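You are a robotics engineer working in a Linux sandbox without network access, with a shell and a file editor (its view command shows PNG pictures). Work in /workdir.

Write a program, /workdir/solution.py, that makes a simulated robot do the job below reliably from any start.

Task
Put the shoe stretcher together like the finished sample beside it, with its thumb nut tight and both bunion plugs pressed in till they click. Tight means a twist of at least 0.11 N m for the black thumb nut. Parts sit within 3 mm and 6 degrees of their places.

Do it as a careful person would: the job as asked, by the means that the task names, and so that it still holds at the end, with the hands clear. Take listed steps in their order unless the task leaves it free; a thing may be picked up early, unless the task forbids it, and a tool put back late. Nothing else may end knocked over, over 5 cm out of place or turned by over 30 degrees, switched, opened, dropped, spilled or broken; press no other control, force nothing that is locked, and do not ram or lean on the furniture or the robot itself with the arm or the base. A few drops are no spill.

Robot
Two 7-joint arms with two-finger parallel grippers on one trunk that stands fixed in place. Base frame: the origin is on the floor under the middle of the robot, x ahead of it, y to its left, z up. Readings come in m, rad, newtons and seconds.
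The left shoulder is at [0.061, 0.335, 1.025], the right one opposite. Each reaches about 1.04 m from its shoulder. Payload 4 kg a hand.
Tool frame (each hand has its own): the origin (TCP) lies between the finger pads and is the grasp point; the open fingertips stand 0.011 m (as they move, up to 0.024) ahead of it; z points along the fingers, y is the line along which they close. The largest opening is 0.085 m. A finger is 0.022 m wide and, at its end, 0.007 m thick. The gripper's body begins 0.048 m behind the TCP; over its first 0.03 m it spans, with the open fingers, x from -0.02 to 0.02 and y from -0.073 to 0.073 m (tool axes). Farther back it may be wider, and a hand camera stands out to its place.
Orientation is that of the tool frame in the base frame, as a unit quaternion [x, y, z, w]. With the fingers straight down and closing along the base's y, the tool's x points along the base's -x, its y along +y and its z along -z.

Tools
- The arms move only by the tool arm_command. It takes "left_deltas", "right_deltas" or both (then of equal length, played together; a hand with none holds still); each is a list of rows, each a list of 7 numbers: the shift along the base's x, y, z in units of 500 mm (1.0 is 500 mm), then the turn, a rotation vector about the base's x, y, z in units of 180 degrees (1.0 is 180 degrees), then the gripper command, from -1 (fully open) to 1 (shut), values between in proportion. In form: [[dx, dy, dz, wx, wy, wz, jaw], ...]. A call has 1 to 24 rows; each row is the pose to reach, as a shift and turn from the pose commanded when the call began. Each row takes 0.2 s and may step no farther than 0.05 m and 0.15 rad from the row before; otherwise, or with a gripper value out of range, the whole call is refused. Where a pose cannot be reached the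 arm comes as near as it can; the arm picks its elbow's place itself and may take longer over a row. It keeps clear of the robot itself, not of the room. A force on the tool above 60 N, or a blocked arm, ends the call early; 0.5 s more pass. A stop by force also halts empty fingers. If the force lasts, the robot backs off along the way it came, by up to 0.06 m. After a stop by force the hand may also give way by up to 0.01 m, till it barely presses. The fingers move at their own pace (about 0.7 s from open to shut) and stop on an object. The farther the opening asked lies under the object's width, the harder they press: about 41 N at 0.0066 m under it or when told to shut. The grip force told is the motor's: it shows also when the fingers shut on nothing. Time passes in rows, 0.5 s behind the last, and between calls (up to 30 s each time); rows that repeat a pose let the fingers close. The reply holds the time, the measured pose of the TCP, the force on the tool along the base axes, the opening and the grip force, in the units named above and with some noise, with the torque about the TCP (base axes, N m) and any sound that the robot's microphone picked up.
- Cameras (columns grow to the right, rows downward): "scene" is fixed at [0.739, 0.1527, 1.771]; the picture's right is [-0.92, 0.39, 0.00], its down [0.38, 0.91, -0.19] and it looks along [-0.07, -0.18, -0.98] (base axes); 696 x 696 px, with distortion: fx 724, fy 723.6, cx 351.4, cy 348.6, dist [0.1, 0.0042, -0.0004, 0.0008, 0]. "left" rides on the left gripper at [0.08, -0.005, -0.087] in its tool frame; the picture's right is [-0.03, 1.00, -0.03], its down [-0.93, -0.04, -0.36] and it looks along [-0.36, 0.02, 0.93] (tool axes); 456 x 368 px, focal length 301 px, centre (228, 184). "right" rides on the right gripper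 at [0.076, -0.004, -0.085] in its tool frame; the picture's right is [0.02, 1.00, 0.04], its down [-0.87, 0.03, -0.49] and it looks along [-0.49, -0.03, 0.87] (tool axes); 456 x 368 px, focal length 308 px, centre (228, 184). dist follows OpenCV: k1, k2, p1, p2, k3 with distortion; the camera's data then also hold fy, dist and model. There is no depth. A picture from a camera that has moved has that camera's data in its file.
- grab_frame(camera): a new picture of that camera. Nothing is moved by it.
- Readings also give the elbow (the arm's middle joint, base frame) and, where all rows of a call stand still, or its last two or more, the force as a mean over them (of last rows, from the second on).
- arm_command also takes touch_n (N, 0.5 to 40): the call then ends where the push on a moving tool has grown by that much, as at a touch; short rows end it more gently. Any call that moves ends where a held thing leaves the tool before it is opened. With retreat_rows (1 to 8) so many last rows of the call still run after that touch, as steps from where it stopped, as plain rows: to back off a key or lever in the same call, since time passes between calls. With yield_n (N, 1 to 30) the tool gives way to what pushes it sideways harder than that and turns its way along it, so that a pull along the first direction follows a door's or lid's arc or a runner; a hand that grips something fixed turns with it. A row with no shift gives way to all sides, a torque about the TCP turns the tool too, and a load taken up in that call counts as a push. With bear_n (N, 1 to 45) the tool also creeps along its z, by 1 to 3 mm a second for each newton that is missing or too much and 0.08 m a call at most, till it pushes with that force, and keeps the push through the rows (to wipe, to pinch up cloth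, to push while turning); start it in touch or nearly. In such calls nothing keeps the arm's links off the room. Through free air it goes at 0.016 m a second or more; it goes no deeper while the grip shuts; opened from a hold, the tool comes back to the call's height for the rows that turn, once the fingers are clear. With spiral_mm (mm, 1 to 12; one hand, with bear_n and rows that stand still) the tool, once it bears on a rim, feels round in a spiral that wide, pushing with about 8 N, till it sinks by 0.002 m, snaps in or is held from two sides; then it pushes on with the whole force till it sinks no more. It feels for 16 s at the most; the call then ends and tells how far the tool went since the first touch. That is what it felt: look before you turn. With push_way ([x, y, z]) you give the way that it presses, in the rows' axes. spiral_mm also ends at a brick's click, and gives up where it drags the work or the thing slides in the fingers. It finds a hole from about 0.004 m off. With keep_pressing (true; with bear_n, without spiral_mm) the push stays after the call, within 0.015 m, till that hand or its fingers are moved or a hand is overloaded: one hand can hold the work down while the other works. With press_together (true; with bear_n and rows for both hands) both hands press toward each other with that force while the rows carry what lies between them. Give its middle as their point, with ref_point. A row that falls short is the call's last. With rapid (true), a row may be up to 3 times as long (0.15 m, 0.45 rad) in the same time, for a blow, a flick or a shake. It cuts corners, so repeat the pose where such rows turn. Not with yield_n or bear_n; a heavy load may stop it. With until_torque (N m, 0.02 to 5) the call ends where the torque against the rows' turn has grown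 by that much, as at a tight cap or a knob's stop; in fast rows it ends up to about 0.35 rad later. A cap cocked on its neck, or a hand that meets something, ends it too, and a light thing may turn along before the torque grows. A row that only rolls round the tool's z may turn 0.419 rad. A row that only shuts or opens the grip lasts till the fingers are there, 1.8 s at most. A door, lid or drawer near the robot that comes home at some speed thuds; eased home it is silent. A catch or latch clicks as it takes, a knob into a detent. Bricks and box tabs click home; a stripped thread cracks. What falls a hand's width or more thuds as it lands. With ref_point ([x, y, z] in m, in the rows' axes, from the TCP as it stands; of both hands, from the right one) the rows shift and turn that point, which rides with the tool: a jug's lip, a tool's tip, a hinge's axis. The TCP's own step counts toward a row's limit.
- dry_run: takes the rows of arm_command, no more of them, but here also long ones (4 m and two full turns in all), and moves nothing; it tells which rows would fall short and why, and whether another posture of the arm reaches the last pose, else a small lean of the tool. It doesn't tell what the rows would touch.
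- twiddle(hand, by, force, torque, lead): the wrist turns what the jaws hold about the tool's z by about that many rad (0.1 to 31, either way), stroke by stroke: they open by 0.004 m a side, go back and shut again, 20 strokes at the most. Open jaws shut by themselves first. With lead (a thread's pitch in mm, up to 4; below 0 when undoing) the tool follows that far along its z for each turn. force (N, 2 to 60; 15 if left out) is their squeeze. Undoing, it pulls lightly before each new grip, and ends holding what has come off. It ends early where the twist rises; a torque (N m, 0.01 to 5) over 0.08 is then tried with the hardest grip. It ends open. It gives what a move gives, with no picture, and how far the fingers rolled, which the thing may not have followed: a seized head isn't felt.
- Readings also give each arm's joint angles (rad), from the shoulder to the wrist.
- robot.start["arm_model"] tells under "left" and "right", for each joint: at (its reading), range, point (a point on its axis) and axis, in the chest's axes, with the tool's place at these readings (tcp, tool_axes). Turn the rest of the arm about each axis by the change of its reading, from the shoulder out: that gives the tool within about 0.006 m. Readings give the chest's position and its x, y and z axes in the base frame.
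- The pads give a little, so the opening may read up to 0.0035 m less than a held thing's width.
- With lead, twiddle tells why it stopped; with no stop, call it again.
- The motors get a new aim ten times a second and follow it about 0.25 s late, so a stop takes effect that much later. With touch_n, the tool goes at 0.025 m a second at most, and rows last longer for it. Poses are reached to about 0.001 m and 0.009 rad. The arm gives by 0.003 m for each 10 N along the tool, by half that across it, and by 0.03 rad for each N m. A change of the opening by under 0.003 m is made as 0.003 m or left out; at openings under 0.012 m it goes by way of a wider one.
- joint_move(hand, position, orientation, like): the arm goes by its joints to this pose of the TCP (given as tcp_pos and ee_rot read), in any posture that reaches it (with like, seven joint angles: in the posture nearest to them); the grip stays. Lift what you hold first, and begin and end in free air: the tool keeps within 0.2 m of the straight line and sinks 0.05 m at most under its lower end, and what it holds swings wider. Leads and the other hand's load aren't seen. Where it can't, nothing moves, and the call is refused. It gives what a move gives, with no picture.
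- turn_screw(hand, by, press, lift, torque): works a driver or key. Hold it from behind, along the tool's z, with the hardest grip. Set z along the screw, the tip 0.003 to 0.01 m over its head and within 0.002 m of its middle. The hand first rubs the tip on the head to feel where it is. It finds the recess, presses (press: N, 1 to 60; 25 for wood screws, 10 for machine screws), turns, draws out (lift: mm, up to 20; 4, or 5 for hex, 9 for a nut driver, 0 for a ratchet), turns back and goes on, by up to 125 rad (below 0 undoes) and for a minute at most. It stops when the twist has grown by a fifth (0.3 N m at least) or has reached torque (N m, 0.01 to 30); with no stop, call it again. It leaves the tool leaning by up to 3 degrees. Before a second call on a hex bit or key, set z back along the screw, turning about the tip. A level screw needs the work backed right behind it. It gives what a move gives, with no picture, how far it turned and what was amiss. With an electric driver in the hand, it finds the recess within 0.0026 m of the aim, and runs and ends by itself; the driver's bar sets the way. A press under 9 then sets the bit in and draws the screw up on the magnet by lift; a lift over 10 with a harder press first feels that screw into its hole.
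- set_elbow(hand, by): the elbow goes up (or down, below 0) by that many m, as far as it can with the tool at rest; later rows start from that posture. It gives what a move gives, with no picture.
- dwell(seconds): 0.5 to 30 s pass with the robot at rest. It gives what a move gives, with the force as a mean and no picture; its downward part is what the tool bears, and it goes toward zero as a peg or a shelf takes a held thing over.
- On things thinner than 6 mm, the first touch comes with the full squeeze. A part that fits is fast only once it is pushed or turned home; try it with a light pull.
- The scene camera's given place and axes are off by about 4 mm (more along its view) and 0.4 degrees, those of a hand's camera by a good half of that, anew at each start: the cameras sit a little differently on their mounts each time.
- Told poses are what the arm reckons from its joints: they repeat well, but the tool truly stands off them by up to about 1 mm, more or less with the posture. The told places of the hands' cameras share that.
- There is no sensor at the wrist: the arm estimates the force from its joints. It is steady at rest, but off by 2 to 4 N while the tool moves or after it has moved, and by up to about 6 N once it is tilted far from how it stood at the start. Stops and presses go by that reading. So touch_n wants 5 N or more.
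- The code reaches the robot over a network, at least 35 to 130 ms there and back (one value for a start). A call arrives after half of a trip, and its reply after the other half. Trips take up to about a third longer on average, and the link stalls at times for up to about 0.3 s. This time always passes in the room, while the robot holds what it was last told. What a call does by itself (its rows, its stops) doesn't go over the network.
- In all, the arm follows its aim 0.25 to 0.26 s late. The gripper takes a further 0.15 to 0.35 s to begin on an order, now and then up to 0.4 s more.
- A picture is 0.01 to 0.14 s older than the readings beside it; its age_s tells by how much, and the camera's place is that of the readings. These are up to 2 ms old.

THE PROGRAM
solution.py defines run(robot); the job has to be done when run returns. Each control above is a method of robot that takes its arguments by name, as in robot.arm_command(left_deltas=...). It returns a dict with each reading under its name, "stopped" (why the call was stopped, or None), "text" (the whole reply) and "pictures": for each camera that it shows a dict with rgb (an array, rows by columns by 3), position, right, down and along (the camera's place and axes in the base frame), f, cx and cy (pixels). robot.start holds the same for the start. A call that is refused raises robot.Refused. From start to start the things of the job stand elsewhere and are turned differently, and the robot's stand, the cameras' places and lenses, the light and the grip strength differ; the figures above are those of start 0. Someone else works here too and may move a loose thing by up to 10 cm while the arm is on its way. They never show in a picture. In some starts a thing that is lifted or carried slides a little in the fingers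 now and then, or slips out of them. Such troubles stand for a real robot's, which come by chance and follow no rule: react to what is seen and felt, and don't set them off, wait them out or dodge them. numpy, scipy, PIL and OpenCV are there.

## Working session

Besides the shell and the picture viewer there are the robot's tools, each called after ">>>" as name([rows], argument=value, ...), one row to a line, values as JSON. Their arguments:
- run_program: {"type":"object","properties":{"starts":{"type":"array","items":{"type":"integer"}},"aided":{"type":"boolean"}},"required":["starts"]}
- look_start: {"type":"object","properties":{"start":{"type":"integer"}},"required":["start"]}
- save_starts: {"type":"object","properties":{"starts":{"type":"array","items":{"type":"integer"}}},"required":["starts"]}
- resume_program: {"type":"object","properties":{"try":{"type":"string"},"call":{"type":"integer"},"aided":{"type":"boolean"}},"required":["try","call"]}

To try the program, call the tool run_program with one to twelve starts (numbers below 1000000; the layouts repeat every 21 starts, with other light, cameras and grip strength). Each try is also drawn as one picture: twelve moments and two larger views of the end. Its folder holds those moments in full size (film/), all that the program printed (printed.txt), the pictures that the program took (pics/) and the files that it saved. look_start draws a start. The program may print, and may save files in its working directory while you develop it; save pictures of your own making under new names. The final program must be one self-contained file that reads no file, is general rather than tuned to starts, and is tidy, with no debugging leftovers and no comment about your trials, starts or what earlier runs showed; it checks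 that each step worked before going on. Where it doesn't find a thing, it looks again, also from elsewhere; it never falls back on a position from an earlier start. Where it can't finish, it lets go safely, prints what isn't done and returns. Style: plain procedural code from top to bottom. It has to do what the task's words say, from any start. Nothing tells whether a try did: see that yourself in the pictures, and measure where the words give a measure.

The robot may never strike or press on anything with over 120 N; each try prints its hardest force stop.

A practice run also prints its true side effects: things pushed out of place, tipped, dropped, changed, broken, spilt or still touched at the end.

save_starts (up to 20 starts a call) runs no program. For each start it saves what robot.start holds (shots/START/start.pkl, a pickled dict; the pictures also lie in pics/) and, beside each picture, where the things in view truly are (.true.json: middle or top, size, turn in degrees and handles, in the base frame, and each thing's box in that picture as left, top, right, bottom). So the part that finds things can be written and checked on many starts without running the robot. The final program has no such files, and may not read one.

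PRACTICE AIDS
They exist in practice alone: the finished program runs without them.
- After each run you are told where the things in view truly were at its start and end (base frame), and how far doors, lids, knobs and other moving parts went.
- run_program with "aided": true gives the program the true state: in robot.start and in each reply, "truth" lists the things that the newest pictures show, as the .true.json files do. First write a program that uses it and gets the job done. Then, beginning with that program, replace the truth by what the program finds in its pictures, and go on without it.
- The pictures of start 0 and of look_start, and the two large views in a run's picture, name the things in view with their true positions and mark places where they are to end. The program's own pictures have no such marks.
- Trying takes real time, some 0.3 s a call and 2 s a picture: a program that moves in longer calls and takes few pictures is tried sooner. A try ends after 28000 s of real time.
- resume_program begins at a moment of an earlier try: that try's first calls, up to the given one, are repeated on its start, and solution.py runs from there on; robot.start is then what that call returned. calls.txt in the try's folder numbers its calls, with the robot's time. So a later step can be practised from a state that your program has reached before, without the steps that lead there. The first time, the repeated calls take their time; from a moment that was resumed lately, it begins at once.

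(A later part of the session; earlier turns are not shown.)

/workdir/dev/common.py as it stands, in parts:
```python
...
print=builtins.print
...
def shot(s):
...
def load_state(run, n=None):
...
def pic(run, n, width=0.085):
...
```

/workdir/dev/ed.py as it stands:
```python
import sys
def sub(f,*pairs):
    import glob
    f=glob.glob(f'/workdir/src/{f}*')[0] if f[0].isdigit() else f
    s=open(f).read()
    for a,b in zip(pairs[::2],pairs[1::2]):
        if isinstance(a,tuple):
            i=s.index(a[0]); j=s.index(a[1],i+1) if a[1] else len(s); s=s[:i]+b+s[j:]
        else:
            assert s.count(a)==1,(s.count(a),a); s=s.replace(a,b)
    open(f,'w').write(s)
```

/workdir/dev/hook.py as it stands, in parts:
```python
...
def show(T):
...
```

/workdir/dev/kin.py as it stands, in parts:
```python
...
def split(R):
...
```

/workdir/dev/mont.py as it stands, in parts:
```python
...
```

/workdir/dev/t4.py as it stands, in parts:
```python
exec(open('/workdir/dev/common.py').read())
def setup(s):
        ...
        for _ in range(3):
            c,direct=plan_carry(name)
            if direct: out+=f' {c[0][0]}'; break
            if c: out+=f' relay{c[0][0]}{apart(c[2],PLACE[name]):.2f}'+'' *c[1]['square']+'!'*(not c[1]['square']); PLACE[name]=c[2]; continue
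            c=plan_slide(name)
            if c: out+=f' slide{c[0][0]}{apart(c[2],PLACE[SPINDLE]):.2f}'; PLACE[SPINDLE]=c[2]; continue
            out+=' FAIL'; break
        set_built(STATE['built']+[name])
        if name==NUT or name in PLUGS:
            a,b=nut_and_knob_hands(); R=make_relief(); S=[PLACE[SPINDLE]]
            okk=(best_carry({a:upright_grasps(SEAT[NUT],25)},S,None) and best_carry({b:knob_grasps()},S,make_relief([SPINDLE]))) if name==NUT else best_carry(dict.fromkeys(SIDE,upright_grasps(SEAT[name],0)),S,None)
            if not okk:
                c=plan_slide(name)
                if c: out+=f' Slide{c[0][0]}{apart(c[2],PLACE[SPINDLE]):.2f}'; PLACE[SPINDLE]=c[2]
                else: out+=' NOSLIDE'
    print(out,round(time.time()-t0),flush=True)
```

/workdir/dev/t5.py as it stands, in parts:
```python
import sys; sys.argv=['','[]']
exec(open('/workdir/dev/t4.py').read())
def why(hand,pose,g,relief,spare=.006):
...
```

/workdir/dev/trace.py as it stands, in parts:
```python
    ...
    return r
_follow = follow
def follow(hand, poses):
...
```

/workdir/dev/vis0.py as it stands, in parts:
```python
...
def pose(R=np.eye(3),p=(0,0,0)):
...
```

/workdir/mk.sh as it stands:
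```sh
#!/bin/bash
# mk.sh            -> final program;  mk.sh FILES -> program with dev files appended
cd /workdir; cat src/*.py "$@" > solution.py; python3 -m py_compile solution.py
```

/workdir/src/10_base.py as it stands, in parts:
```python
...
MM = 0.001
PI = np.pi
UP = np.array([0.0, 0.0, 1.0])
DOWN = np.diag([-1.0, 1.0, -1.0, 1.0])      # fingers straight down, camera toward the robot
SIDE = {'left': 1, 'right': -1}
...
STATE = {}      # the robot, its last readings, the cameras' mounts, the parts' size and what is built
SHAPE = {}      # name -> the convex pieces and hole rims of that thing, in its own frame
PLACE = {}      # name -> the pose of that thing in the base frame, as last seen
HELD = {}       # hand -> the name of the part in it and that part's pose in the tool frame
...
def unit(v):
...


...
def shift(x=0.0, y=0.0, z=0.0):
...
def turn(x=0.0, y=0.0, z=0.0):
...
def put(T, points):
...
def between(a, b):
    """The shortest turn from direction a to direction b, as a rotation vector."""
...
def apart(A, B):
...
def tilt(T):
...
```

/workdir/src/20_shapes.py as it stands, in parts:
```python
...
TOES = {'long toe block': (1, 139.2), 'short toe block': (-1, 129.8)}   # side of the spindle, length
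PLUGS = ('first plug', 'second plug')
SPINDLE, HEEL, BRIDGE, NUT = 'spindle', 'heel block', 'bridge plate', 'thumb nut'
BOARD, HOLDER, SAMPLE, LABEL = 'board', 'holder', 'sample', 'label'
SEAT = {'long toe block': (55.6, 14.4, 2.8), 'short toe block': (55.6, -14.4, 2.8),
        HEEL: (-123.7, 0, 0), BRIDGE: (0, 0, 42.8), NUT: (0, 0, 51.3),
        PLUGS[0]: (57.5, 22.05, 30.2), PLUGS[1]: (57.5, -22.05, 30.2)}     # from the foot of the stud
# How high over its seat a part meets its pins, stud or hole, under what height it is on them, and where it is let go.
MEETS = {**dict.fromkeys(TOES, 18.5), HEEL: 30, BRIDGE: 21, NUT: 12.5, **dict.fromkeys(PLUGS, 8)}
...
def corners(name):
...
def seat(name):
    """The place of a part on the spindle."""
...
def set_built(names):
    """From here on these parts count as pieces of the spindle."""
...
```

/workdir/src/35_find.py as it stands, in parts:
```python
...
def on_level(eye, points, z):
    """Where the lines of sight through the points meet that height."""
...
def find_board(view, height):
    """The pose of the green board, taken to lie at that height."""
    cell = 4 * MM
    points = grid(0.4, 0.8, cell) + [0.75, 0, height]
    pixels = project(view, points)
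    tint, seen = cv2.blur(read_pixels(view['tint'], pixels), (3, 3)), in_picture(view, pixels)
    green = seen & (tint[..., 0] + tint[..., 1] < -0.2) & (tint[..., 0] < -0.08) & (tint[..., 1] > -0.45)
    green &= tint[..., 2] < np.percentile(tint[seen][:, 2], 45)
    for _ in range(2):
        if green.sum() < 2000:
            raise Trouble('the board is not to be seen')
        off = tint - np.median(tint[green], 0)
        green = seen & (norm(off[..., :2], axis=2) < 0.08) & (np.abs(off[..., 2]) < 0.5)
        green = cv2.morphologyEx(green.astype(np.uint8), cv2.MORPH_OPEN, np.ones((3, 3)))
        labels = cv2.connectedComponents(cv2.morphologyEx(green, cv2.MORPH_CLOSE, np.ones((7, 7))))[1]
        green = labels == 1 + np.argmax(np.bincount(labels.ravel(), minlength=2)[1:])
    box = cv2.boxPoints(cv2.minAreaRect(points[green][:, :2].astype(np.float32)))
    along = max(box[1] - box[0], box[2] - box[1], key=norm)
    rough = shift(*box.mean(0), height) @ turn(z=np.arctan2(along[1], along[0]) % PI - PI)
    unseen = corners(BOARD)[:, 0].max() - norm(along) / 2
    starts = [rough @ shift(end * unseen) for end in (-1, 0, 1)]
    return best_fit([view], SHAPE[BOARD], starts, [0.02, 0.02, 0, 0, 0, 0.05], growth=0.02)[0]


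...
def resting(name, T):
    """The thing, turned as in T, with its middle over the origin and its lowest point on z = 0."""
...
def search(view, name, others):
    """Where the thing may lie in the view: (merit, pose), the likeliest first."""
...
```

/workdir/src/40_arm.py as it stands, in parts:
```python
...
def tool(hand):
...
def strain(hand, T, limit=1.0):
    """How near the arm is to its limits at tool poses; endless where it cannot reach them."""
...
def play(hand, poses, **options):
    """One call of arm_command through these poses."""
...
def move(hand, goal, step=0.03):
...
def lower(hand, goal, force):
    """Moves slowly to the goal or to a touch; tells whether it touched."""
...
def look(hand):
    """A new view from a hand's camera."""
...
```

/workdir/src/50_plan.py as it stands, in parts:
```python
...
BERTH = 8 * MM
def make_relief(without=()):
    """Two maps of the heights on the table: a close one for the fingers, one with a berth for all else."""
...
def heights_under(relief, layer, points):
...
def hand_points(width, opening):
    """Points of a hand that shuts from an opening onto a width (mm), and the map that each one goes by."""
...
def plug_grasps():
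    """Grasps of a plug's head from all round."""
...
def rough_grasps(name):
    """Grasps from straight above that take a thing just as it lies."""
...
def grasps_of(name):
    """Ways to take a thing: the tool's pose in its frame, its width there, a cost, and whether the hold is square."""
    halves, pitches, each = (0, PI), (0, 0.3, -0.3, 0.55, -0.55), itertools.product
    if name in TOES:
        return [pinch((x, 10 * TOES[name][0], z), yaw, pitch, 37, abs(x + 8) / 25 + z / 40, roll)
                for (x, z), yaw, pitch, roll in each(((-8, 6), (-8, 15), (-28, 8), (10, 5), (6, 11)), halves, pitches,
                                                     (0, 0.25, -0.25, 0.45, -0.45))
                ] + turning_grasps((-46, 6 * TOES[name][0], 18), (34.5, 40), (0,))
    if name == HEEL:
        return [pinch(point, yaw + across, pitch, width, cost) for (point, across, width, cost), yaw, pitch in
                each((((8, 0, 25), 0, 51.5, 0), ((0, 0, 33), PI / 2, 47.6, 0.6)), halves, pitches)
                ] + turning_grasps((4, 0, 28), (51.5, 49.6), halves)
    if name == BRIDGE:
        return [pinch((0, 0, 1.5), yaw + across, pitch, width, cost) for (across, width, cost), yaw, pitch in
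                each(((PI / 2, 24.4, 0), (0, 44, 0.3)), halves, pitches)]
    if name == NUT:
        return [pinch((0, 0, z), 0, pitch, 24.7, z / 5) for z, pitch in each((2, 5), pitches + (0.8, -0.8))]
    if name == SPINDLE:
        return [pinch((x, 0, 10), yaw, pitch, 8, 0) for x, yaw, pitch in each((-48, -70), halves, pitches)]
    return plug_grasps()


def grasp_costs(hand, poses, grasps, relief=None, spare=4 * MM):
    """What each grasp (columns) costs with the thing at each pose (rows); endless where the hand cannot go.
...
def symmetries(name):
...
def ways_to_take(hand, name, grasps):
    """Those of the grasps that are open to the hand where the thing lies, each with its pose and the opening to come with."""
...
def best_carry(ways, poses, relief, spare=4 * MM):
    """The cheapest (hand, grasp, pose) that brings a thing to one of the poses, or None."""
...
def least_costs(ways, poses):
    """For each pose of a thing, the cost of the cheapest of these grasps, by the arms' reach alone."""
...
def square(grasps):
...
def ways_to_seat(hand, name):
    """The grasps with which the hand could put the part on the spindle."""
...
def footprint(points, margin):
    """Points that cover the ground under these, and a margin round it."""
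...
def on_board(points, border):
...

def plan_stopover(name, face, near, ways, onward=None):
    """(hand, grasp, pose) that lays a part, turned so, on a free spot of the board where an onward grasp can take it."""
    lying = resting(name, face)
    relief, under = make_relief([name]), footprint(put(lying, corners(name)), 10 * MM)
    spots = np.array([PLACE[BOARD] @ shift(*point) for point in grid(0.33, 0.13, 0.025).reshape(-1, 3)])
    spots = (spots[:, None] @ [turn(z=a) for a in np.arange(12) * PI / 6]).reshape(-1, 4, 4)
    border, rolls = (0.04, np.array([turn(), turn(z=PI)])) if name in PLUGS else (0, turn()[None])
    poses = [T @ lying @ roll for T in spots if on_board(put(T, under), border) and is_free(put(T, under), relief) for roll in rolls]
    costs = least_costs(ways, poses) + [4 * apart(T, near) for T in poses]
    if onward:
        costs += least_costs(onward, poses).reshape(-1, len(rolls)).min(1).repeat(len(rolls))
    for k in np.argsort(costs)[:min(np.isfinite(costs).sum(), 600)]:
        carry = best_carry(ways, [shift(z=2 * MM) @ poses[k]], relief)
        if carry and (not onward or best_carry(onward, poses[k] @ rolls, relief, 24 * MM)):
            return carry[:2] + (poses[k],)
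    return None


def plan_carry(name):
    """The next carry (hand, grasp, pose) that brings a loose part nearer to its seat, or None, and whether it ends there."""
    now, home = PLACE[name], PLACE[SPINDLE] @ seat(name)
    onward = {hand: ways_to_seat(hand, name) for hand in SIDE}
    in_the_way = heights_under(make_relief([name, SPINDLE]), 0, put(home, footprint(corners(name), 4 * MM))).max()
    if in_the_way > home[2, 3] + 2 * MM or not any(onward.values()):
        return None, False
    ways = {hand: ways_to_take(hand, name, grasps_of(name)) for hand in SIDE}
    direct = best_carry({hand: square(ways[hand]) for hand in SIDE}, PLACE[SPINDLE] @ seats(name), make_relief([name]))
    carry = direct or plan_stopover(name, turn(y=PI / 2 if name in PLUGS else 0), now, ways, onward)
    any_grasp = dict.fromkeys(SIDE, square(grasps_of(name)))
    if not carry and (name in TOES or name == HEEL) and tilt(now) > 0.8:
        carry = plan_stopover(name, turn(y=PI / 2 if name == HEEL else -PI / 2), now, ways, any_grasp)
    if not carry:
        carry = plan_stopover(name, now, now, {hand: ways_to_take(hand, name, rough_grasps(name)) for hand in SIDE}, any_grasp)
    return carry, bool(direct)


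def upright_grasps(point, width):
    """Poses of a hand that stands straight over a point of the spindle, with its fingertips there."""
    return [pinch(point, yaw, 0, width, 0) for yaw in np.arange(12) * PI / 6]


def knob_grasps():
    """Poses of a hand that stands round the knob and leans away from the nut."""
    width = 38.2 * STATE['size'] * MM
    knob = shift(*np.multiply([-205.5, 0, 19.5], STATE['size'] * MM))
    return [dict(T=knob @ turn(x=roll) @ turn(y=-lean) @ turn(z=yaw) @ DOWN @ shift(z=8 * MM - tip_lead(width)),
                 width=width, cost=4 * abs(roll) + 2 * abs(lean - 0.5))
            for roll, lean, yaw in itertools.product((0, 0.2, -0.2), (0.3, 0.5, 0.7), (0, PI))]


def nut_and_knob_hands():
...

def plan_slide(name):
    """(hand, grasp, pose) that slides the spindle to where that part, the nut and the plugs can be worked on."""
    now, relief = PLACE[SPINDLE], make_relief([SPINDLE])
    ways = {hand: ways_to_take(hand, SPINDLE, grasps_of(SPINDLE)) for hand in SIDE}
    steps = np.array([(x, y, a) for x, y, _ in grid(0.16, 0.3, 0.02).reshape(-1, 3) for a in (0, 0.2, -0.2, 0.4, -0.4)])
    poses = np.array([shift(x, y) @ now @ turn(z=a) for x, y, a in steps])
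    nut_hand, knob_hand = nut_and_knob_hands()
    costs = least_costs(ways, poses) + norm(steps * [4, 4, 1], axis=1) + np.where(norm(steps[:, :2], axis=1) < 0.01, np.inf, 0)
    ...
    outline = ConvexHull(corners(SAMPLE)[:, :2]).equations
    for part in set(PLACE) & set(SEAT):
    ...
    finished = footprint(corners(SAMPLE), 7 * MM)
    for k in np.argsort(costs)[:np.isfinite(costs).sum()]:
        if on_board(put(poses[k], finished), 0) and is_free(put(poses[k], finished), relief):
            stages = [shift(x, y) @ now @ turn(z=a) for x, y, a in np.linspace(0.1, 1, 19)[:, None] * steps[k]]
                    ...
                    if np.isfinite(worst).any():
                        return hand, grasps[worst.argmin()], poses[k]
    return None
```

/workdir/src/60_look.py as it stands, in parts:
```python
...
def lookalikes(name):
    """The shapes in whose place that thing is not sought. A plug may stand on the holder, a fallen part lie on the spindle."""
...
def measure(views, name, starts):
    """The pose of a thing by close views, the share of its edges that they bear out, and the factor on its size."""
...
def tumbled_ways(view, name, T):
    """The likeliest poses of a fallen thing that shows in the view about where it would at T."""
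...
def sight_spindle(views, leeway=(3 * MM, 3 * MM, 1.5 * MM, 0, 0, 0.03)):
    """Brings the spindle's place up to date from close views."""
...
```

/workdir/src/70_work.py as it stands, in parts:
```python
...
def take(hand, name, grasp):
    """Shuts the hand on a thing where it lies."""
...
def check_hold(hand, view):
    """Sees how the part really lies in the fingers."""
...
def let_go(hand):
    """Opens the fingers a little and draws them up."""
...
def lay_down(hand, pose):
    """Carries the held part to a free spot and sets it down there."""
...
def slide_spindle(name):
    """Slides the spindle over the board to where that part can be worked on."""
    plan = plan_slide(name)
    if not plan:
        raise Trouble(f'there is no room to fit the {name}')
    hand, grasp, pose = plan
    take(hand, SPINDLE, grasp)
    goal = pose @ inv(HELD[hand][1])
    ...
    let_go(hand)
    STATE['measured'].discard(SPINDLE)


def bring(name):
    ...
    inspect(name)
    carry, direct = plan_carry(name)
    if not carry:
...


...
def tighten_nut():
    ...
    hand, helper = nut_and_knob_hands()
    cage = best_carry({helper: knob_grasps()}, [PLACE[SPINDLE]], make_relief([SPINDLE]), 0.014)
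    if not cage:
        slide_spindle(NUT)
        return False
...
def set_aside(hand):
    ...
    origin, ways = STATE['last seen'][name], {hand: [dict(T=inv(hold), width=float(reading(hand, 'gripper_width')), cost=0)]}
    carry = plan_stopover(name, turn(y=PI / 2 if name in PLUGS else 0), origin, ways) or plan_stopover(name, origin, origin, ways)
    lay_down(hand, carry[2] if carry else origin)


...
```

View /workdir/v/a.png

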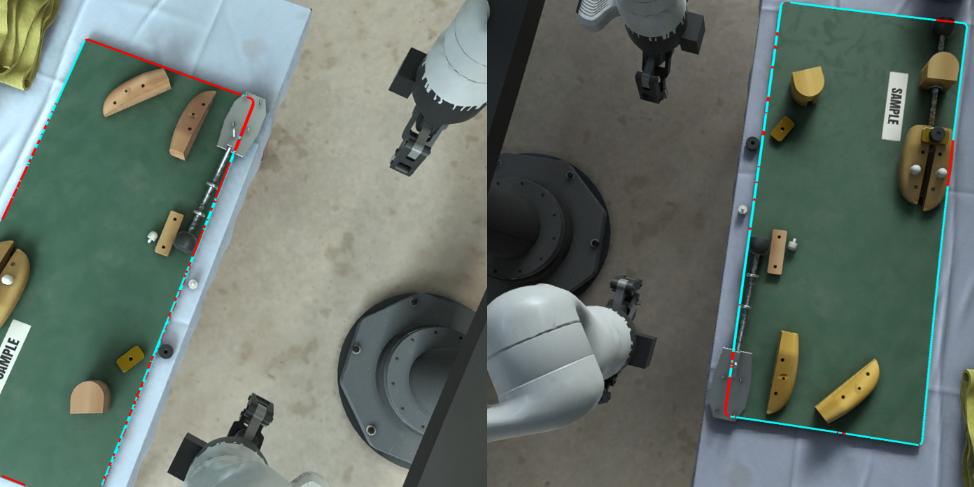

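```bash
cd /workdir && cat > /tmp/e.py <<'E'
exec(open('dev/ed.py').read())
sub('35',"starts = [rough @ shift(end * unseen) for end in (-1, 0, 1)]","starts = [rough @ shift(x) for x in np.linspace(-1, 1, 15) * (abs(unseen) + 0.012)]")
sub('50',"    if in_the_way > home[2, 3] + 2 * MM or not any(onward.values()):","    stands_firm = on_board(put(PLACE[SPINDLE], corners(SAMPLE)), -0.012)\n    if in_the_way > home[2, 3] + 2 * MM or not stands_firm or not any(onward.values()):",
'"""(hand, grasp, pose) that slides the spindle to where that part, the nut and the plugs can be worked on."""',
'''"""(hand, grasp, pose, lifted) that gets the spindle to where that part, the nut and the plugs can be worked on.

    It is slid over the board; only a bare spindle that is hemmed in is lifted.
    """''',
"""    for k in np.argsort(costs)[:np.isfinite(costs).sum()]:
        if on_board(put(poses[k], finished), 0)""","""    lift, worth_sliding = None, np.inf
    for k in np.argsort(costs):
        if costs[k] < worth_sliding and on_board(put(poses[k], finished), 0)""",
"""                        return hand, grasps[worst.argmin()], poses[k]
    return None""","""                        return hand, grasps[worst.argmin()], poses[k], False
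            if not lift and not STATE['built']:
                lift, worth_sliding = best_carry(ways, [poses[k]], relief), costs[k] + 3
    return lift and lift + (True,)""")
sub('70',("    hand, grasp, pose = plan\n","    STATE['measured'].discard(SPINDLE)"),"""    hand, grasp, pose, lifted = plan
    take(hand, SPINDLE, grasp)
    if lifted:
        move(hand, shift(z=0.02) @ tool(hand), 0.005)
        lay_down(hand, pose)
    else:
        goal = pose @ inv(HELD[hand][1])
        lower(hand, shift(z=(tool(hand) - goal)[2, 3]) @ goal, 14)
        let_go(hand)
""",'"""Slides the spindle over the board to','"""Moves the spindle over the board to')
sub('dev/t4.py',"out+=f' slide{c[0][0]}","out+=f' slide{c[3]}{c[0][0]}")
E
python3 /tmp/e.py; python3 dev/t4.py '(4,0,6,11)'; cat > /tmp/a.py <<'E'
import sys; sys.argv=['','[]']
exec(open('dev/t4.py').read())
setup(4); name=PLUGS[0]
for face in (turn(y=PI),turn(y=PI/2),turn(y=PI/2)@turn(z=PI)):
  T=resting(name,face); o=[]
  for g in plug_grasps()[2:8]:
    p,l=hand_points(15,25); p=put(T@g['T'],p); c=p[:,2]*1000
    o.append((c[l==0].min(), c[l==1].min()))
  print(np.round(o,1).tolist())
E
python3 /tmp/a.py
```

```text
4: | long slideTruel0.29 slideFalsel0.04 slideFalsel0.02 | shor relayr0.12 l | heel l | brid relayl0.01 l | thum l NOSLIDE | firs FAIL NOSLIDE | seco relayl0.10 r NOSLIDE 10
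0: | long slideFalsel0.06 relayr0.18 r | shor r | heel l | brid l | thum r | firs r | seco r 5
6: | long slideFalsel0.08 relayr0.17 r | shor r | heel l | brid r | thum r | firs r | seco relayr0.07! r 6
11: | long slideFalsel0.06 r | shor r | heel l | brid r | thum r | firs r | seco r 5
[[1.1, 11.3], [1.1, 30.6], [2.1, 12.3], [-3.6, 6.7], [-3.6, 26.0], [2.1, 31.7]]
[[-26.3, -275.8], [-0.3, 11.6], [-21.7, -271.2], [-27.3, -276.8], [0.7, 12.6], [-4.9, 7.0]]
[[-0.3, 29.6], [-26.3, -275.8], [-4.9, 25.1], [0.7, 30.7], [-27.3, -276.8], [-21.7, -271.2]]
```

```bash
cd /workdir && cat > /tmp/a.py <<'E'
import sys; sys.argv=['','[]']
exec(open('dev/t4.py').read())
setup(25); name='long toe block'; ims=[]
def snap(): r=make_relief()[0]; ims.append(np.clip((r-PLACE[BOARD][2,3]+.015)*3000,0,255).astype(np.uint8)[350:1350:2,250:750:2].T[::-1,::-1])
snap(); c=plan_slide(name); print(show(PLACE[SPINDLE]),show(c[2]),c[3]); PLACE[SPINDLE]=c[2]; snap()
for h in SIDE: print('  ',h,'take',len(ways_to_take(h,name,grasps_of(name))),len(square(ways_to_take(h,name,grasps_of(name)))),'seat',len(ways_to_seat(h,name)))
cv2.imwrite('v/a.png',np.hstack(ims))
for h in SIDE:
  print(h,[ (y,max([x for x in np.arange(40,90) if np.isfinite(strain(h,np.array([shift(x/100,y/100,.79)@turn(z=a)@DOWN for a in range(6)]))).any()],default=0).item()) for y in (np.arange(-1,5)*10*SIDE[h]).tolist()])
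E
python3 /tmp/a.py
```

```text
[ 681.2 -147.6  725. ] r[  0.   0. -87.] [801.2 112.4 725. ] r[  0.    0.  -64.1] True
   left take 15 0 seat 0
   right take 82 0 seat 0
left [(-10, 62), (0, 68), (10, 73), (20, 75), (30, 76), (40, 76)]
right [(10, 62), (0, 68), (-10, 73), (-20, 75), (-30, 76), (-40, 76)]
```

View /workdir/v/a.png

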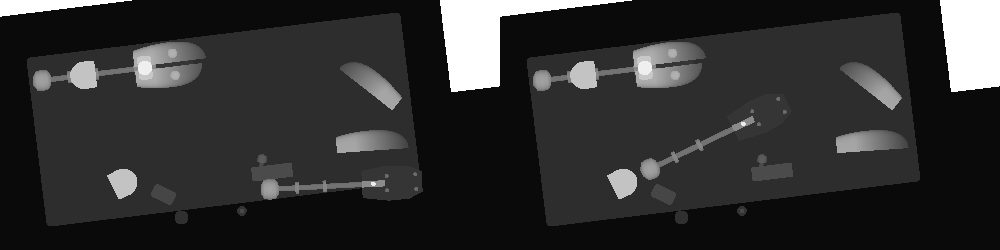

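```bash
cd /workdir && cat > /tmp/e.py <<'E'
exec(open('dev/ed.py').read())
sub('20',"# How high over its seat a part meets","KNOB = (-205.5, 0, 19.5)\n# How high over its seat a part meets")
sub('50',("    now, home = PLACE[name], PLACE[SPINDLE] @ seat(name)","    ways = {hand: ways_to_take(hand, name, grasps_of"),"    now, onward = PLACE[name], {hand: ways_to_seat(hand, name) for hand in SIDE}\n",
"np.multiply([-205.5, 0, 19.5], STATE","np.multiply(KNOB, STATE",
("def plan_slide",None),'''def plan_cage():
    """(hand, grasp, pose) with which the knob is held while the nut is turned."""
    return best_carry({nut_and_knob_hands()[1]: knob_grasps()}, [PLACE[SPINDLE]], make_relief([SPINDLE]), 0.014)


def reach_costs(name, poses, relief):
    """For each pose of the spindle, how hard it is to reach that part's seat; endless where the seat is not over bare board."""
    level = [grasp for grasp in square(grasps_of(name)) if grasp['T'][2, 2] < -0.8]
    if name in PLUGS:
        costs = least_costs(dict.fromkeys(SIDE, upright_grasps(SEAT[name], 0)), poses)
    elif name == NUT:
        hand, helper = nut_and_knob_hands()
        costs = least_costs({hand: upright_grasps(SEAT[NUT], 25)}, poses) + least_costs({helper: knob_grasps()}, poses)
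    else:
        costs = least_costs(dict.fromkeys(SIDE, level), poses @ seat(name))
    under = footprint(corners(name), 4 * MM)
    bare = [on_board(home[None, :3, 3], 6 * MM) and heights_under(relief, 0, put(home, under)).max() < home[2, 3] + 3 * MM
            for home in poses @ seat(name)]
    return np.where(bare, costs, np.inf)


def workable(name):
    """Whether that part can be put on, pressed home or tightened with the spindle where it lies."""
    return (np.isfinite(reach_costs(name, PLACE[SPINDLE][None], make_relief([name, SPINDLE]))[0])
            and (name in STATE['built'] or any(ways_to_seat(hand, name) for hand in SIDE)) and (name != NUT or bool(plan_cage())))


def places_for_spindle(name, ways, relief):
    """Ways to shift the spindle and swing it about its knob, each as a row of poses, the most promising for that part first."""
    pivot, steps = shift(KNOB[0] * STATE['size'] * MM), np.arange(-11, 12)
    offsets = 2.2 * MM * steps * np.abs(steps)
    moves = np.array(list(itertools.product(offsets[3:-3], offsets, (0, 0.1, -0.1, 0.2, -0.2, 0.33, -0.33, 0.5, -0.5))))
    poses = np.array([shift(x, y) @ PLACE[SPINDLE] @ pivot @ turn(z=a) @ inv(pivot) for x, y, a in moves])
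    costs = least_costs(ways, poses) + norm(moves * [4, 4, 1], axis=1) + reach_costs(name, poses, relief)
    costs += np.where(norm(poses[:, :3, 3] - PLACE[SPINDLE][:3, 3], axis=1) < 0.015, np.inf, 0)
    costs += sum(np.minimum(reach_costs(part, poses, relief), 3) for part in SEAT if part not in STATE['built'])
    finished, outline = footprint(corners(SAMPLE), 7 * MM)[::3], ConvexHull(corners(SAMPLE)[:, :2]).equations
    costs += [8 * np.mean(np.abs(heights_under(relief, 1, put(T, finished)) - BERTH - PLACE[BOARD][2, 3]) > 3 * MM) for T in poses]
    for part in set(PLACE) & set(SEAT):
        points = inv(poses) @ PLACE[part] @ np.insert(corners(part)[::5], 3, 1, 1).T
        gaps = (outline @ points[:, [0, 1, 3]]).max(1).min(1)
        costs += (6 if part == name else 1.5) * np.exp(-np.maximum(gaps, 0) / 0.02)
    now = PLACE[SPINDLE] @ pivot
    for k in np.argsort(costs)[:np.isfinite(costs).sum()]:
        if on_board((poses[k] @ pivot)[None, :3, 3], 5 * MM) or not moves[k, :2].any():
            yield costs[k], [shift(x, y) @ now @ turn(z=a) @ inv(pivot) for x, y, a in np.linspace(0, 1, 21)[:, None] * moves[k]]


def plan_slide(name):
    """(hand, grasp, poses) that get the spindle to where that part, and if possible all the rest, can be worked on.

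    It is slid through these poses. Only a bare spindle that is hemmed in is lifted; then there is a single pose.
    """
    now, relief = PLACE[SPINDLE], make_relief([SPINDLE])
    ways = {hand: ways_to_take(hand, SPINDLE, grasps_of(SPINDLE)) for hand in SIDE}
    body = np.vstack([np.linspace(a, b, int(norm(b - a) / (5 * MM)) + 1, endpoint=False)
                      for piece in SHAPE[SPINDLE] for a, b in zip(piece['a'], piece['b'])])
    lift, worth_sliding = None, np.inf
    for cost, stages in places_for_spindle(name, ways, relief):
        if cost > worth_sliding:
            break
        overlap = [np.max(heights_under(relief, 0, put(T, body)) - put(T, body)[:, 2]) for T in stages]
        plan = None
        if max(overlap) < max(overlap[0], 3 * MM) + MM:
            for hand, grasps in ways.items():
                worst = grasp_costs(hand, stages[::2], grasps, relief).max(0)
                plan = (hand, grasps[worst.argmin()], stages) if np.isfinite(worst).any() else plan
        carry = not (plan or lift or STATE['built']) and overlap[-1] < 3 * MM and best_carry(ways, stages[-1:], relief)
        PLACE[SPINDLE] = stages[-1]
        works = (plan or carry) and workable(name)
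        PLACE[SPINDLE] = now
        if works and plan:
            return plan
        if works:
            lift, worth_sliding = carry[:2] + (stages[-1:],), cost + 3
    return lift


''')
sub('70',("    hand, grasp, pose, lifted = plan\n","    STATE['measured'].discard(SPINDLE)"),"""    hand, grasp, poses = plan
    take(hand, SPINDLE, grasp)
    if poses[1:]:
        height, hold = tool(hand)[2, 3], HELD[hand][1]
        play(hand, [shift(z=height - T[2, 3]) @ T for T in poses[1:] @ inv(hold)], touch_n=14)
        let_go(hand)
    else:
        move(hand, shift(z=0.02) @ tool(hand), 0.005)
        lay_down(hand, poses[0])
""","carry, direct = plan_carry(name)","carry, direct = plan_carry(name) if workable(name) else (None, False)",
("    cage = best_carry(","        slide_spindle(NUT)"),"    cage = plan_cage()\n    if not workable(NUT):\n")
sub('dev/t4.py',"c,direct=plan_carry(name)","c,direct=plan_carry(name) if workable(name) else (None,False)",
"out+=f' slide{c[3]}{c[0][0]}{apart(c[2],PLACE[SPINDLE]):.2f}'; PLACE[SPINDLE]=c[2]","out+=f' slide{len(c[2])}{c[0][0]}{apart(c[2][-1],PLACE[SPINDLE]):.2f}'; PLACE[SPINDLE]=c[2][-1]",
("        if name==NUT or name in PLUGS","    print(out"),"")
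E
python3 /tmp/e.py; cat > dev/t4.sh <<'E'
cd /workdir; export OMP_NUM_THREADS=1; python3 dev/t4.py "$1" > /tmp/o1 2>&1 & python3 dev/t4.py "$2" > /tmp/o2 2>&1; wait; cat /tmp/o1 /tmp/o2 | sed 's/ | [a-z]* [lr] / /g; s/ | [a-z]* [lr] / /g; s/ | [a-z]* [lr] / /g'
E
bash dev/t4.sh '(25,0,6,11,17)' '(3,8,16,18,20)'
```

```text
25: | long relayr0.02! r | shor slide21r0.03 relayr0.04 r | firs relayl0.09! relayl0.00! relayl0.00! | seco slide21r0.02 slide21r0.02 slide21r0.02 19
0: | long slide21r0.06 relayr0.18 r | firs relayl0.04! l 9
6: | long slide21l0.09 r | firs relayr0.05 r | seco relayr0.08! r 8
11: | long slide21r0.06 r 6
17: | thum slide21r0.04 r 6
3: | long relayr0.02 l | shor relayr0.08 l | thum slide21l0.23 l | firs relayl0.02 l 7
8: | long relayr0.04 l | thum slide21l0.13 r | firs relayr0.08! r 7
16: | shor relayr0.03 l | thum slide21l0.15 r | firs relayl0.08! relayl0.00 r 8
18: | shor slide21r0.11 r 7
20: | thum slide21r0.04 r | seco relayr0.08! r 7
```

```bash
cd /workdir && cat > /tmp/a.py <<'E'
import sys; sys.argv=['','[]']
exec(open('dev/t4.py').read())
f=lambda g:(int(np.degrees(np.arctan2(-g['T'][0,2],-g['T'][2,2]))))
setup(25); L=list(SEAT); set_built(L[:1]); PLACE[SPINDLE]=plan_slide(L[1])[2][-1]; set_built(L[:5])
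for name in PLUGS:
    print(name,show(PLACE[name]),workable(name))
    ways={h:ways_to_take(h,name,grasps_of(name)) for h in SIDE}
    for h in SIDE: print('  ',h,'take',[f(g) for g in ways[h]],'rough',len(ways_to_take(h,name,rough_grasps(name))),'seat',sorted({f(g) for g in ways_to_seat(h,name)}))
    relief=make_relief([name]); T=shift(.7,.2,.727)@resting(name,turn(y=PI/2))
    if name==PLUGS[0]:
      P=np.array([shift(.7,.2,.727)@turn(z=a)@resting(name,turn(y=PI/2))@turn(z=r) for a in range(6) for r in (0,PI)])
      print(grasp_costs('left',P,ways['left']).min(0),grasp_costs('left',P,ways['left'],relief).min(0))
print(show(inv(PLACE[HOLDER])@PLACE[name]), [t['centre'] for t in shot(25)[1] if 'hold' in t['name']], show(PLACE[HOLDER]))
E
python3 /tmp/a.py
```

```text
first plug [627.  115.  727.1] r[ -92.6 -154.4   -0. ] True
   left take [134, -134, 134, -134] rough 72 seat []
   right take [134, -134, 134, -134] rough 0 seat [0, 22, 65, 70, 75]
[0.6717 1.2103 0.3172 0.8135] [0.6717 1.232     inf    inf]
second plug [727.   77.9 733. ] r[ 83.5 -58.8  83.5] True
   left take [] rough 2 seat [22, 75]
   right take [] rough 2 seat [0, 22, 65, 70, 75]
[-20.4  24.7   8. ] r[-120.6  -13.4 -120.6] [] [705.   54.7 725. ] r[  0.   0. -83.]
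```

```bash
cd /workdir && cat > /tmp/e.py <<'E'
exec(open('dev/ed.py').read())
sub('50',"def plan_stopover(",'''def off_the_ground(ways, poses):
    """Those of the grasps that keep the hand above z = 0 with the thing at one of the poses."""
    def lowest(grasp):
        points = hand_points(round(grasp['width'] / MM), round(grasp['width'] / MM) + 4)[0]
        return max(put(T @ grasp['T'], points)[:, 2].min() for T in poses)
    return {hand: [grasp for grasp in grasps if lowest(grasp) > 0.3 * MM] for hand, grasps in ways.items()}


def plan_stopover(''',"costs = least_costs(ways, poses) + [4","costs = least_costs(off_the_ground(ways, shift(z=2 * MM) @ lying @ rolls), poses) + [4",
"costs += least_costs(onward, poses)","costs += least_costs(off_the_ground(onward, lying @ rolls), poses)")
sub('dev/trace.py',"_follow = follow","""_let_go = let_go
def let_go(hand):
    if hand in HELD and HELD[hand][0] in PLUGS and SPINDLE in PLACE and tilt(tool(hand) @ HELD[hand][1]) < .3:
        keep = HELD[hand], PLACE[SPINDLE]; v = look(hand)
        try:
            check_hold(hand, v); sight_spindle([v], [2 * MM, 2 * MM, 0, 0, 0, 0.005]); H = inv(PLACE[SPINDLE] @ seat(HELD[hand][0])); P = (H @ v['tool'] @ HELD[hand][1])
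            print('   AT TOUCH', show(P), 'slid', np.round(on_level(put(H, v['T'][:3, 3]), P[:3, 3], 6.7 * MM) * 1000, 1))
        except Trouble: pass
        HELD[hand], PLACE[SPINDLE] = keep
    _let_go(hand)
_follow = follow""")
E
python3 /tmp/e.py; bash dev/t4.sh '(25,4,16)' '(25,13,14,2)'; cat > /tmp/a.py <<'E'
exec(open('dev/common.py').read())
run='020_start18'
load_state(run,387); STATE['tumbled'].add(HEEL)
fs=sorted(glob.glob(f'runs/{run}/pics/*scene.png')); f=sorted(glob.glob(f'runs/{run}/pics/*.png')); k=f.index(fs[-1]); w=pic(run,int(f[k+1].split('/')[-1][:3]))
r=search(w,HEEL,lookalikes(HEEL)); t=time.time(); W=tumbled_ways(w,HEEL,r[0][1]); print(time.time()-t,[show(T) for T in W[:3]])
T,sh,_=measure([w],HEEL,W); print(show(T),sh,T[2,:3]); PLACE[HEEL]=shift(z=PLACE[BOARD][2,3]-put(T,corners(HEEL))[:,2].min())@T
def chain(name):
  o=[]
  for i in range(4):
    c,d=plan_carry(name); o.append(c and (c[0],np.round(c[2][2,:3],1).tolist(),c[1]['square'],d))
    if d or not c: break
    PLACE[name]=c[2]
  print(name,o); PLACE.pop(name)
chain(HEEL)
z=PLACE[BOARD][2,3]
for name,F in ((HEEL,turn(x=PI)),(HEEL,turn(x=PI/2)),(NUT,turn(y=PI/2)),(BRIDGE,turn(y=PI/2))): PLACE[name]=shift(.6,-.2,z)@turn(z=1)@resting(name,F); chain(name)
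set_built([]); name='long toe block'
for F in (turn(x=PI/2),turn(x=-PI/2),turn(*between(unit([.27,.15,.95]),-UP))): PLACE[name]=shift(.6,-.2,z)@turn(z=1)@resting(name,F); chain(name)
E
python3 /tmp/a.py
```

```text
25: | long relayr0.02! r | shor slide21r0.03 relayr0.04 r | firs relayl0.09! relayl0.00! relayl0.00! | seco relayl0.07 l 14
4: | long relayr0.02! r | shor slide21r0.02 relayr0.06 r | firs relayl0.10! relayl0.00! relayl0.00! | seco relayl0.07! l 13
16: | shor relayr0.03 l | thum slide21l0.15 r | firs relayl0.11 r 8
25: | long relayr0.02! r | shor slide21r0.03 relayr0.04 r | firs relayl0.09! relayl0.00! relayl0.00! | seco slide21r0.02 slide21r0.02 slide21r0.02 19
13: 4
14: | firs relayr0.10! r | seco relayr0.06! r 8
2: | seco relayr0.09! r 7
14.3201425075531 ['[570.3 244.5 758.1] r[ 20.2  87.5 -20.5]', '[570.6 244.5 757.6] r[ 20.1  87.2 -20.7]', '[570.4 244.7 758. ] r[ 20.9  86.9 -20.8]']
[570.3 244.5 758.3] r[ 20.5  88.1 -20.4] 0.8556757438081232 [-1.      0.0014  0.0039]
heel block [('left', [-1.0, 0.0, 0.0], False, False), ('right', [-1.0, -0.0, 0.0], True, False), ('right', [-1.0, -0.0, 0.0], True, False), ('right', [-1.0, -0.0, 0.0], True, False)]
heel block [('right', [-0.0, -0.0, -1.0], False, False), ('right', [-1.0, -0.0, 0.0], True, False), ('right', [0.0, -0.0, 1.0], True, False), ('left', [0.0, -0.0, 1.0], True, True)]
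heel block [('right', [-0.0, 1.0, 0.0], False, False), ('right', [-0.0, -0.0, 1.0], True, False), ('left', [0.0, -0.0, 1.0], True, True)]
thumb nut [None]
bridge plate [None]
long toe block [('right', [-0.0, 1.0, -0.0], False, False), ('left', [1.0, 0.0, 0.0], True, False), ('right', [0.0, -0.0, 1.0], True, True)]
long toe block [('right', [-0.0, -1.0, 0.0], False, False), ('left', [1.0, -0.0, -0.0], True, False), ('left', [0.0, 0.0, 1.0], True, False), ('right', [0.0, -0.0, 1.0], True, True)]
long toe block [('right', [1.0, 0.0, 0.0], True, False), ('right', [0.0, -0.0, 1.0], True, True)]
```

```bash
cd /workdir && cat > /tmp/a.py <<'E'
import sys; sys.argv=['','[]']
exec(open('dev/t4.py').read())
_b=best_carry; L=[]
def best_carry(*a):
    r=_b(*a); L.append((len(a),r is not None)); return r
_l=least_costs
def least_costs(w,p):
    r=_l(w,p); print('   least',{h:len(g) for h,g in w.items()},len(p),np.isfinite(r).sum()); return r
from collections import Counter
def go(name,face):
    L.clear(); ways={h:ways_to_take(h,name,grasps_of(name)) for h in SIDE}; on={h:ways_to_seat(h,name) for h in SIDE}
    print(name,{h:len(g) for h,g in ways.items()}); r=plan_stopover(name,face,PLACE[name],ways,on); print('  ',r is not None,Counter(L))
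setup(25); S=list(SEAT); set_built(S[:5]); go(PLUGS[0],turn(y=PI/2))
load_state('020_start18',387); z=PLACE[BOARD][2,3]
for name in (HEEL,NUT,BRIDGE): PLACE[name]=shift(.56,.3,z)@turn(z=1)@resting(name,turn(y=PI/2)); go(name,turn()); PLACE.pop(name)
E
python3 /tmp/a.py
```

```text
first plug {'left': 4, 'right': 4}
   least {'left': 2, 'right': 2} 4700 1403
   least {'left': 0, 'right': 8} 4700 123
   False Counter({(3, False): 8})
heel block {'left': 2, 'right': 0}
   least {'left': 1, 'right': 0} 1544 351
   least {'left': 19, 'right': 8} 1544 1401
   True Counter({(3, True): 1, (4, True): 1})
thumb nut {'left': 0, 'right': 0}
   least {'left': 0, 'right': 0} 2036 0
   least {'left': 14, 'right': 14} 2036 1852
   False Counter()
bridge plate {'left': 0, 'right': 0}
   least {'left': 0, 'right': 0} 1942 0
   least {'left': 20, 'right': 20} 1942 1942
   False Counter()
```

```bash
cd /workdir && cat > /tmp/e.py <<'E'
exec(open('dev/ed.py').read())
sub('50',"    border, rolls = (0.04, np.array([turn(), turn(z=PI)])) if name in PLUGS else (0, turn()[None])\n","    border, rolls = 0.025 if name in PLUGS else 0, symmetries(name)[::12]\n",
"(0, 44, 0.3)), halves, pitches)]","(0, 44, 0.3)), halves, pitches + (0.8, -0.8))]",
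("    carry = direct or plan_stopover(name, turn(y=PI / 2 if","def upright_grasps"),'''    if direct:
        return direct, True
    usual, any_way = usual_face(name), dict.fromkeys(SIDE, square(grasps_of(name)))
    useful = off_the_ground(any_way, resting(name, usual) @ symmetries(name)[::12])
    carry = plan_stopover(name, usual, now, ways, onward)
    if abs(tilt(now) - tilt(usual)) > 0.3:
        carry = carry or plan_stopover(name, usual, now, ways, useful)
        if name in TOES or name == HEEL:
            carry = carry or plan_stopover(name, turn(y=PI / 2 if name == HEEL else -PI / 2), now, ways, useful)
    if not carry:
        ways = {hand: ways_to_take(hand, name, rough_grasps(name)) for hand in SIDE}
        for further in (onward, useful, any_way):
            carry = carry or plan_stopover(name, now, now, ways, further)
    return carry, False


''',"def off_the_ground(","def usual_face(name):\n    return turn(y=PI / 2 if name in PLUGS else 0)\n\n\ndef off_the_ground(")
sub('70',"plan_stopover(name, turn(y=PI / 2 if name in PLUGS else 0), origin","plan_stopover(name, usual_face(name), origin")
E
python3 /tmp/e.py; bash dev/t4.sh '(25,16)' '(4,14)'; ./mk.sh dev/hook.py dev/trace.py
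```

```text
25: | long relayr0.02! r | shor slide21r0.03 relayr0.04 r | firs relayl0.06 relayl0.03 r | seco slide21r0.02 slide21r0.02 slide21r0.02 21
16: | shor relayr0.03 l | thum slide21l0.15 r | firs relayl0.08! r 8
4: | long relayr0.02! r | shor slide21r0.02 relayr0.06 r | firs relayl0.06 relayl0.03 r | seco slide21r0.02 slide21r0.02 slide21r0.02 21
14: | firs relayr0.08! r 7
```

>>> run_program(starts=[18,25,5,8], aided=true)

```text
start 18: the program ran to its end; ended at 1220 s after 596 calls; force stops 0; side effects: none; picture: runs/021_start18/film.png
truly, at the start (base frame, m): stretcher spindle middle [0.684, -0.015, 0.765], turned -99.0 degrees; long toe block middle [0.618, -0.277, 0.753], turned 62.0 degrees; short toe block middle [0.746, -0.253, 0.753], turned -24.0 degrees; brass bridge plate middle [0.548, 0.14, 0.737], turned -179.0 degrees; heel block middle [0.59, 0.282, 0.758], turned -131.0 degrees; black thumb nut middle [0.508, 0.007, 0.739], turned -124.0 degrees; white bunion plug middle [0.615, -0.111, 0.74], turned -131.0 degrees; white bunion plug middle [0.521, -0.191, 0.74], turned 56.0 degrees; stretcher work board middle [0.675, 0.012, 0.732], turned -86.0 degrees; finished sample stretcher middle [0.785, 0.217, 0.766], turned -86.0 degrees
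truly, at the end (base frame, m): stretcher spindle middle [0.661, 0.064, 0.765], turned -85.0 degrees; long toe block middle [0.695, -0.049, 0.757], turned -86.0 degrees; short toe block middle [0.644, -0.048, 0.757], turned -85.0 degrees; brass bridge plate middle [0.666, 0.001, 0.782], turned 95.0 degrees; heel block middle [0.655, 0.125, 0.758], turned -85.0 degrees; black thumb nut middle [0.666, 0.0, 0.793], turned 38.0 degrees; white bunion plug middle [0.648, -0.06, 0.768], turned -41.0 degrees; white bunion plug middle [0.693, -0.056, 0.768], turned -30.0 degrees
truly, parts that move: white left trainer tongue turns from 0 (shut) to 150 (open) degrees: 139.3 at the start, 139.3 to 139.3 on the way, 139.3 at the end
long toe block: the long toe block has been moved
bridge plate: the bridge plate has slipped out of the right hand
The shoe stretcher is put together.
END calls 595 clock 1219.9 real 1485

start 25: the program ran to its end; ended at 1366 s after 709 calls; force stops 0; side effects: none; picture: runs/021_start25/film.png
truly, at the start (base frame, m): stretcher spindle middle [0.678, -0.086, 0.757], turned -87.0 degrees; long toe block middle [0.768, -0.145, 0.745], turned -86.0 degrees; short toe block middle [0.886, -0.145, 0.745], turned 52.0 degrees; brass bridge plate middle [0.66, 0.272, 0.729], turned -26.0 degrees; heel block middle [0.685, 0.35, 0.75], turned 117.0 degrees; black thumb nut middle [0.614, 0.236, 0.72], turned 45.0 degrees; white bunion plug middle [0.627, 0.115, 0.724], turned 175.0 degrees; white bunion plug middle [0.728, 0.075, 0.733], turned -44.0 degrees; stretcher work board middle [0.81, 0.152, 0.724], turned -83.0 degrees
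truly, at the end (base frame, m): stretcher spindle middle [0.696, -0.069, 0.757], turned -76.0 degrees; long toe block middle [0.748, -0.173, 0.749], turned -76.0 degrees; short toe block middle [0.699, -0.181, 0.749], turned -76.0 degrees; brass bridge plate middle [0.711, -0.131, 0.774], turned -75.0 degrees; heel block middle [0.68, -0.01, 0.75], turned -76.0 degrees; black thumb nut middle [0.711, -0.13, 0.785], turned 117.0 degrees; white bunion plug middle [0.747, -0.18, 0.76], turned -56.0 degrees; white bunion plug middle [0.704, -0.192, 0.76], turned 170.0 degrees
truly, parts that move: white left trainer tongue turns from 0 (shut) to 150 (open) degrees: 133.1 at the start, 133.1 to 133.1 on the way, 133.1 at the end
The shoe stretcher is put together.
END calls 709 clock 1366.3 real 1691

start 5: the program ran to its end; ended at 1479 s after 774 calls; force stops 0; side effects: none; picture: runs/021_start5/film.png
truly, at the start (base frame, m): stretcher spindle middle [0.723, -0.017, 0.753], turned -95.0 degrees; long toe block middle [0.767, -0.287, 0.741], turned 76.0 degrees; short toe block middle [0.657, -0.277, 0.741], turned -75.0 degrees; brass bridge plate middle [0.606, 0.139, 0.726], turned -7.0 degrees; heel block middle [0.69, 0.201, 0.746], turned 144.0 degrees; black thumb nut middle [0.54, -0.023, 0.723], turned -165.0 degrees; white bunion plug middle [0.601, -0.04, 0.734], turned 51.0 degrees; white bunion plug middle [0.565, -0.179, 0.729], turned 171.0 degrees; stretcher work board middle [0.716, 0.014, 0.72], turned -91.0 degrees
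truly, at the end (base frame, m): stretcher spindle middle [0.729, -0.017, 0.753], turned -92.0 degrees; long toe block middle [0.75, -0.129, 0.745], turned -92.0 degrees; short toe block middle [0.702, -0.123, 0.745], turned -92.0 degrees; brass bridge plate middle [0.728, -0.079, 0.769], turned -92.0 degrees; heel block middle [0.73, 0.045, 0.746], turned -92.0 degrees; black thumb nut middle [0.728, -0.079, 0.78], turned 1.0 degrees; white bunion plug middle [0.601, -0.04, 0.734], turned 51.0 degrees; white bunion plug middle [0.748, -0.136, 0.761], turned -161.0 degrees
truly, parts that move: white left trainer tongue turns from 0 (shut) to 150 (open) degrees: 142.9 at the start, 142.9 to 142.9 on the way, 142.9 at the end
thumb nut: the thumb nut has been moved
first plug: the first plug does not go on
first plug: the fingers missed the spindle
first plug: the fingers missed the spindle
first plug: the fingers missed the spindle
first plug: the fingers missed the spindle
first plug: the fingers missed the spindle
first plug: the fingers missed the spindle
first plug: the fingers missed the spindle
first plug: the fingers missed the spindle
Not done: first plug, second plug
END calls 774 clock 1478.9 real 1843

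start 8: the program ran to its end; ended at 765 s after 466 calls; force stops 0; side effects: none; picture: runs/021_start8/film.png
truly, at the start (base frame, m): stretcher spindle middle [0.686, 0.087, 0.768], turned -69.0 degrees; long toe block middle [0.637, -0.16, 0.756], turned 33.0 degrees; short toe block middle [0.755, -0.165, 0.756], turned -166.0 degrees; brass bridge plate middle [0.551, 0.247, 0.74], turned -21.0 degrees; heel block middle [0.68, 0.433, 0.761], turned -138.0 degrees; black thumb nut middle [0.532, 0.172, 0.743], turned -61.0 degrees; white bunion plug middle [0.548, 0.029, 0.744], turned -36.0 degrees; white bunion plug middle [0.534, -0.036, 0.744], turned 12.0 degrees; stretcher work board middle [0.686, 0.127, 0.735], turned -88.0 degrees; finished sample stretcher middle [0.801, 0.326, 0.769], turned -88.0 degrees
truly, at the end (base frame, m): stretcher spindle middle [0.625, 0.309, 0.768], turned -73.0 degrees; long toe block middle [0.682, 0.207, 0.76], turned -74.0 degrees; short toe block middle [0.633, 0.198, 0.76], turned -74.0 degrees; brass bridge plate middle [0.551, 0.247, 0.74], turned -21.0 degrees; heel block middle [0.68, 0.433, 0.761], turned -138.0 degrees; black thumb nut middle [0.532, 0.172, 0.743], turned -61.0 degrees; white bunion plug middle [0.552, 0.029, 0.744], turned 3.0 degrees; white bunion plug middle [0.538, -0.03, 0.744], turned 52.0 degrees
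truly, parts that move: white left trainer tongue turns from 0 (shut) to 150 (open) degrees: 133.8 at the start, 133.8 to 133.8 on the way, 133.8 at the end
short toe block: the short toe block does not go on
short toe block: the short toe block was out of reach
short toe block: the short toe block is nowhere to be seen
short toe block: the short toe block has slipped out of the left hand
short toe block: the spindle is nowhere to be seen
short toe block: the short toe block has slipped out of the left hand
short toe block: the short toe block has slipped out of the left hand
short toe block: the spindle is nowhere to be seen
Not done: short toe block, heel block, bridge plate, thumb nut, tightening, first plug, second plug
END calls 463 clock 764.5 real 868
```

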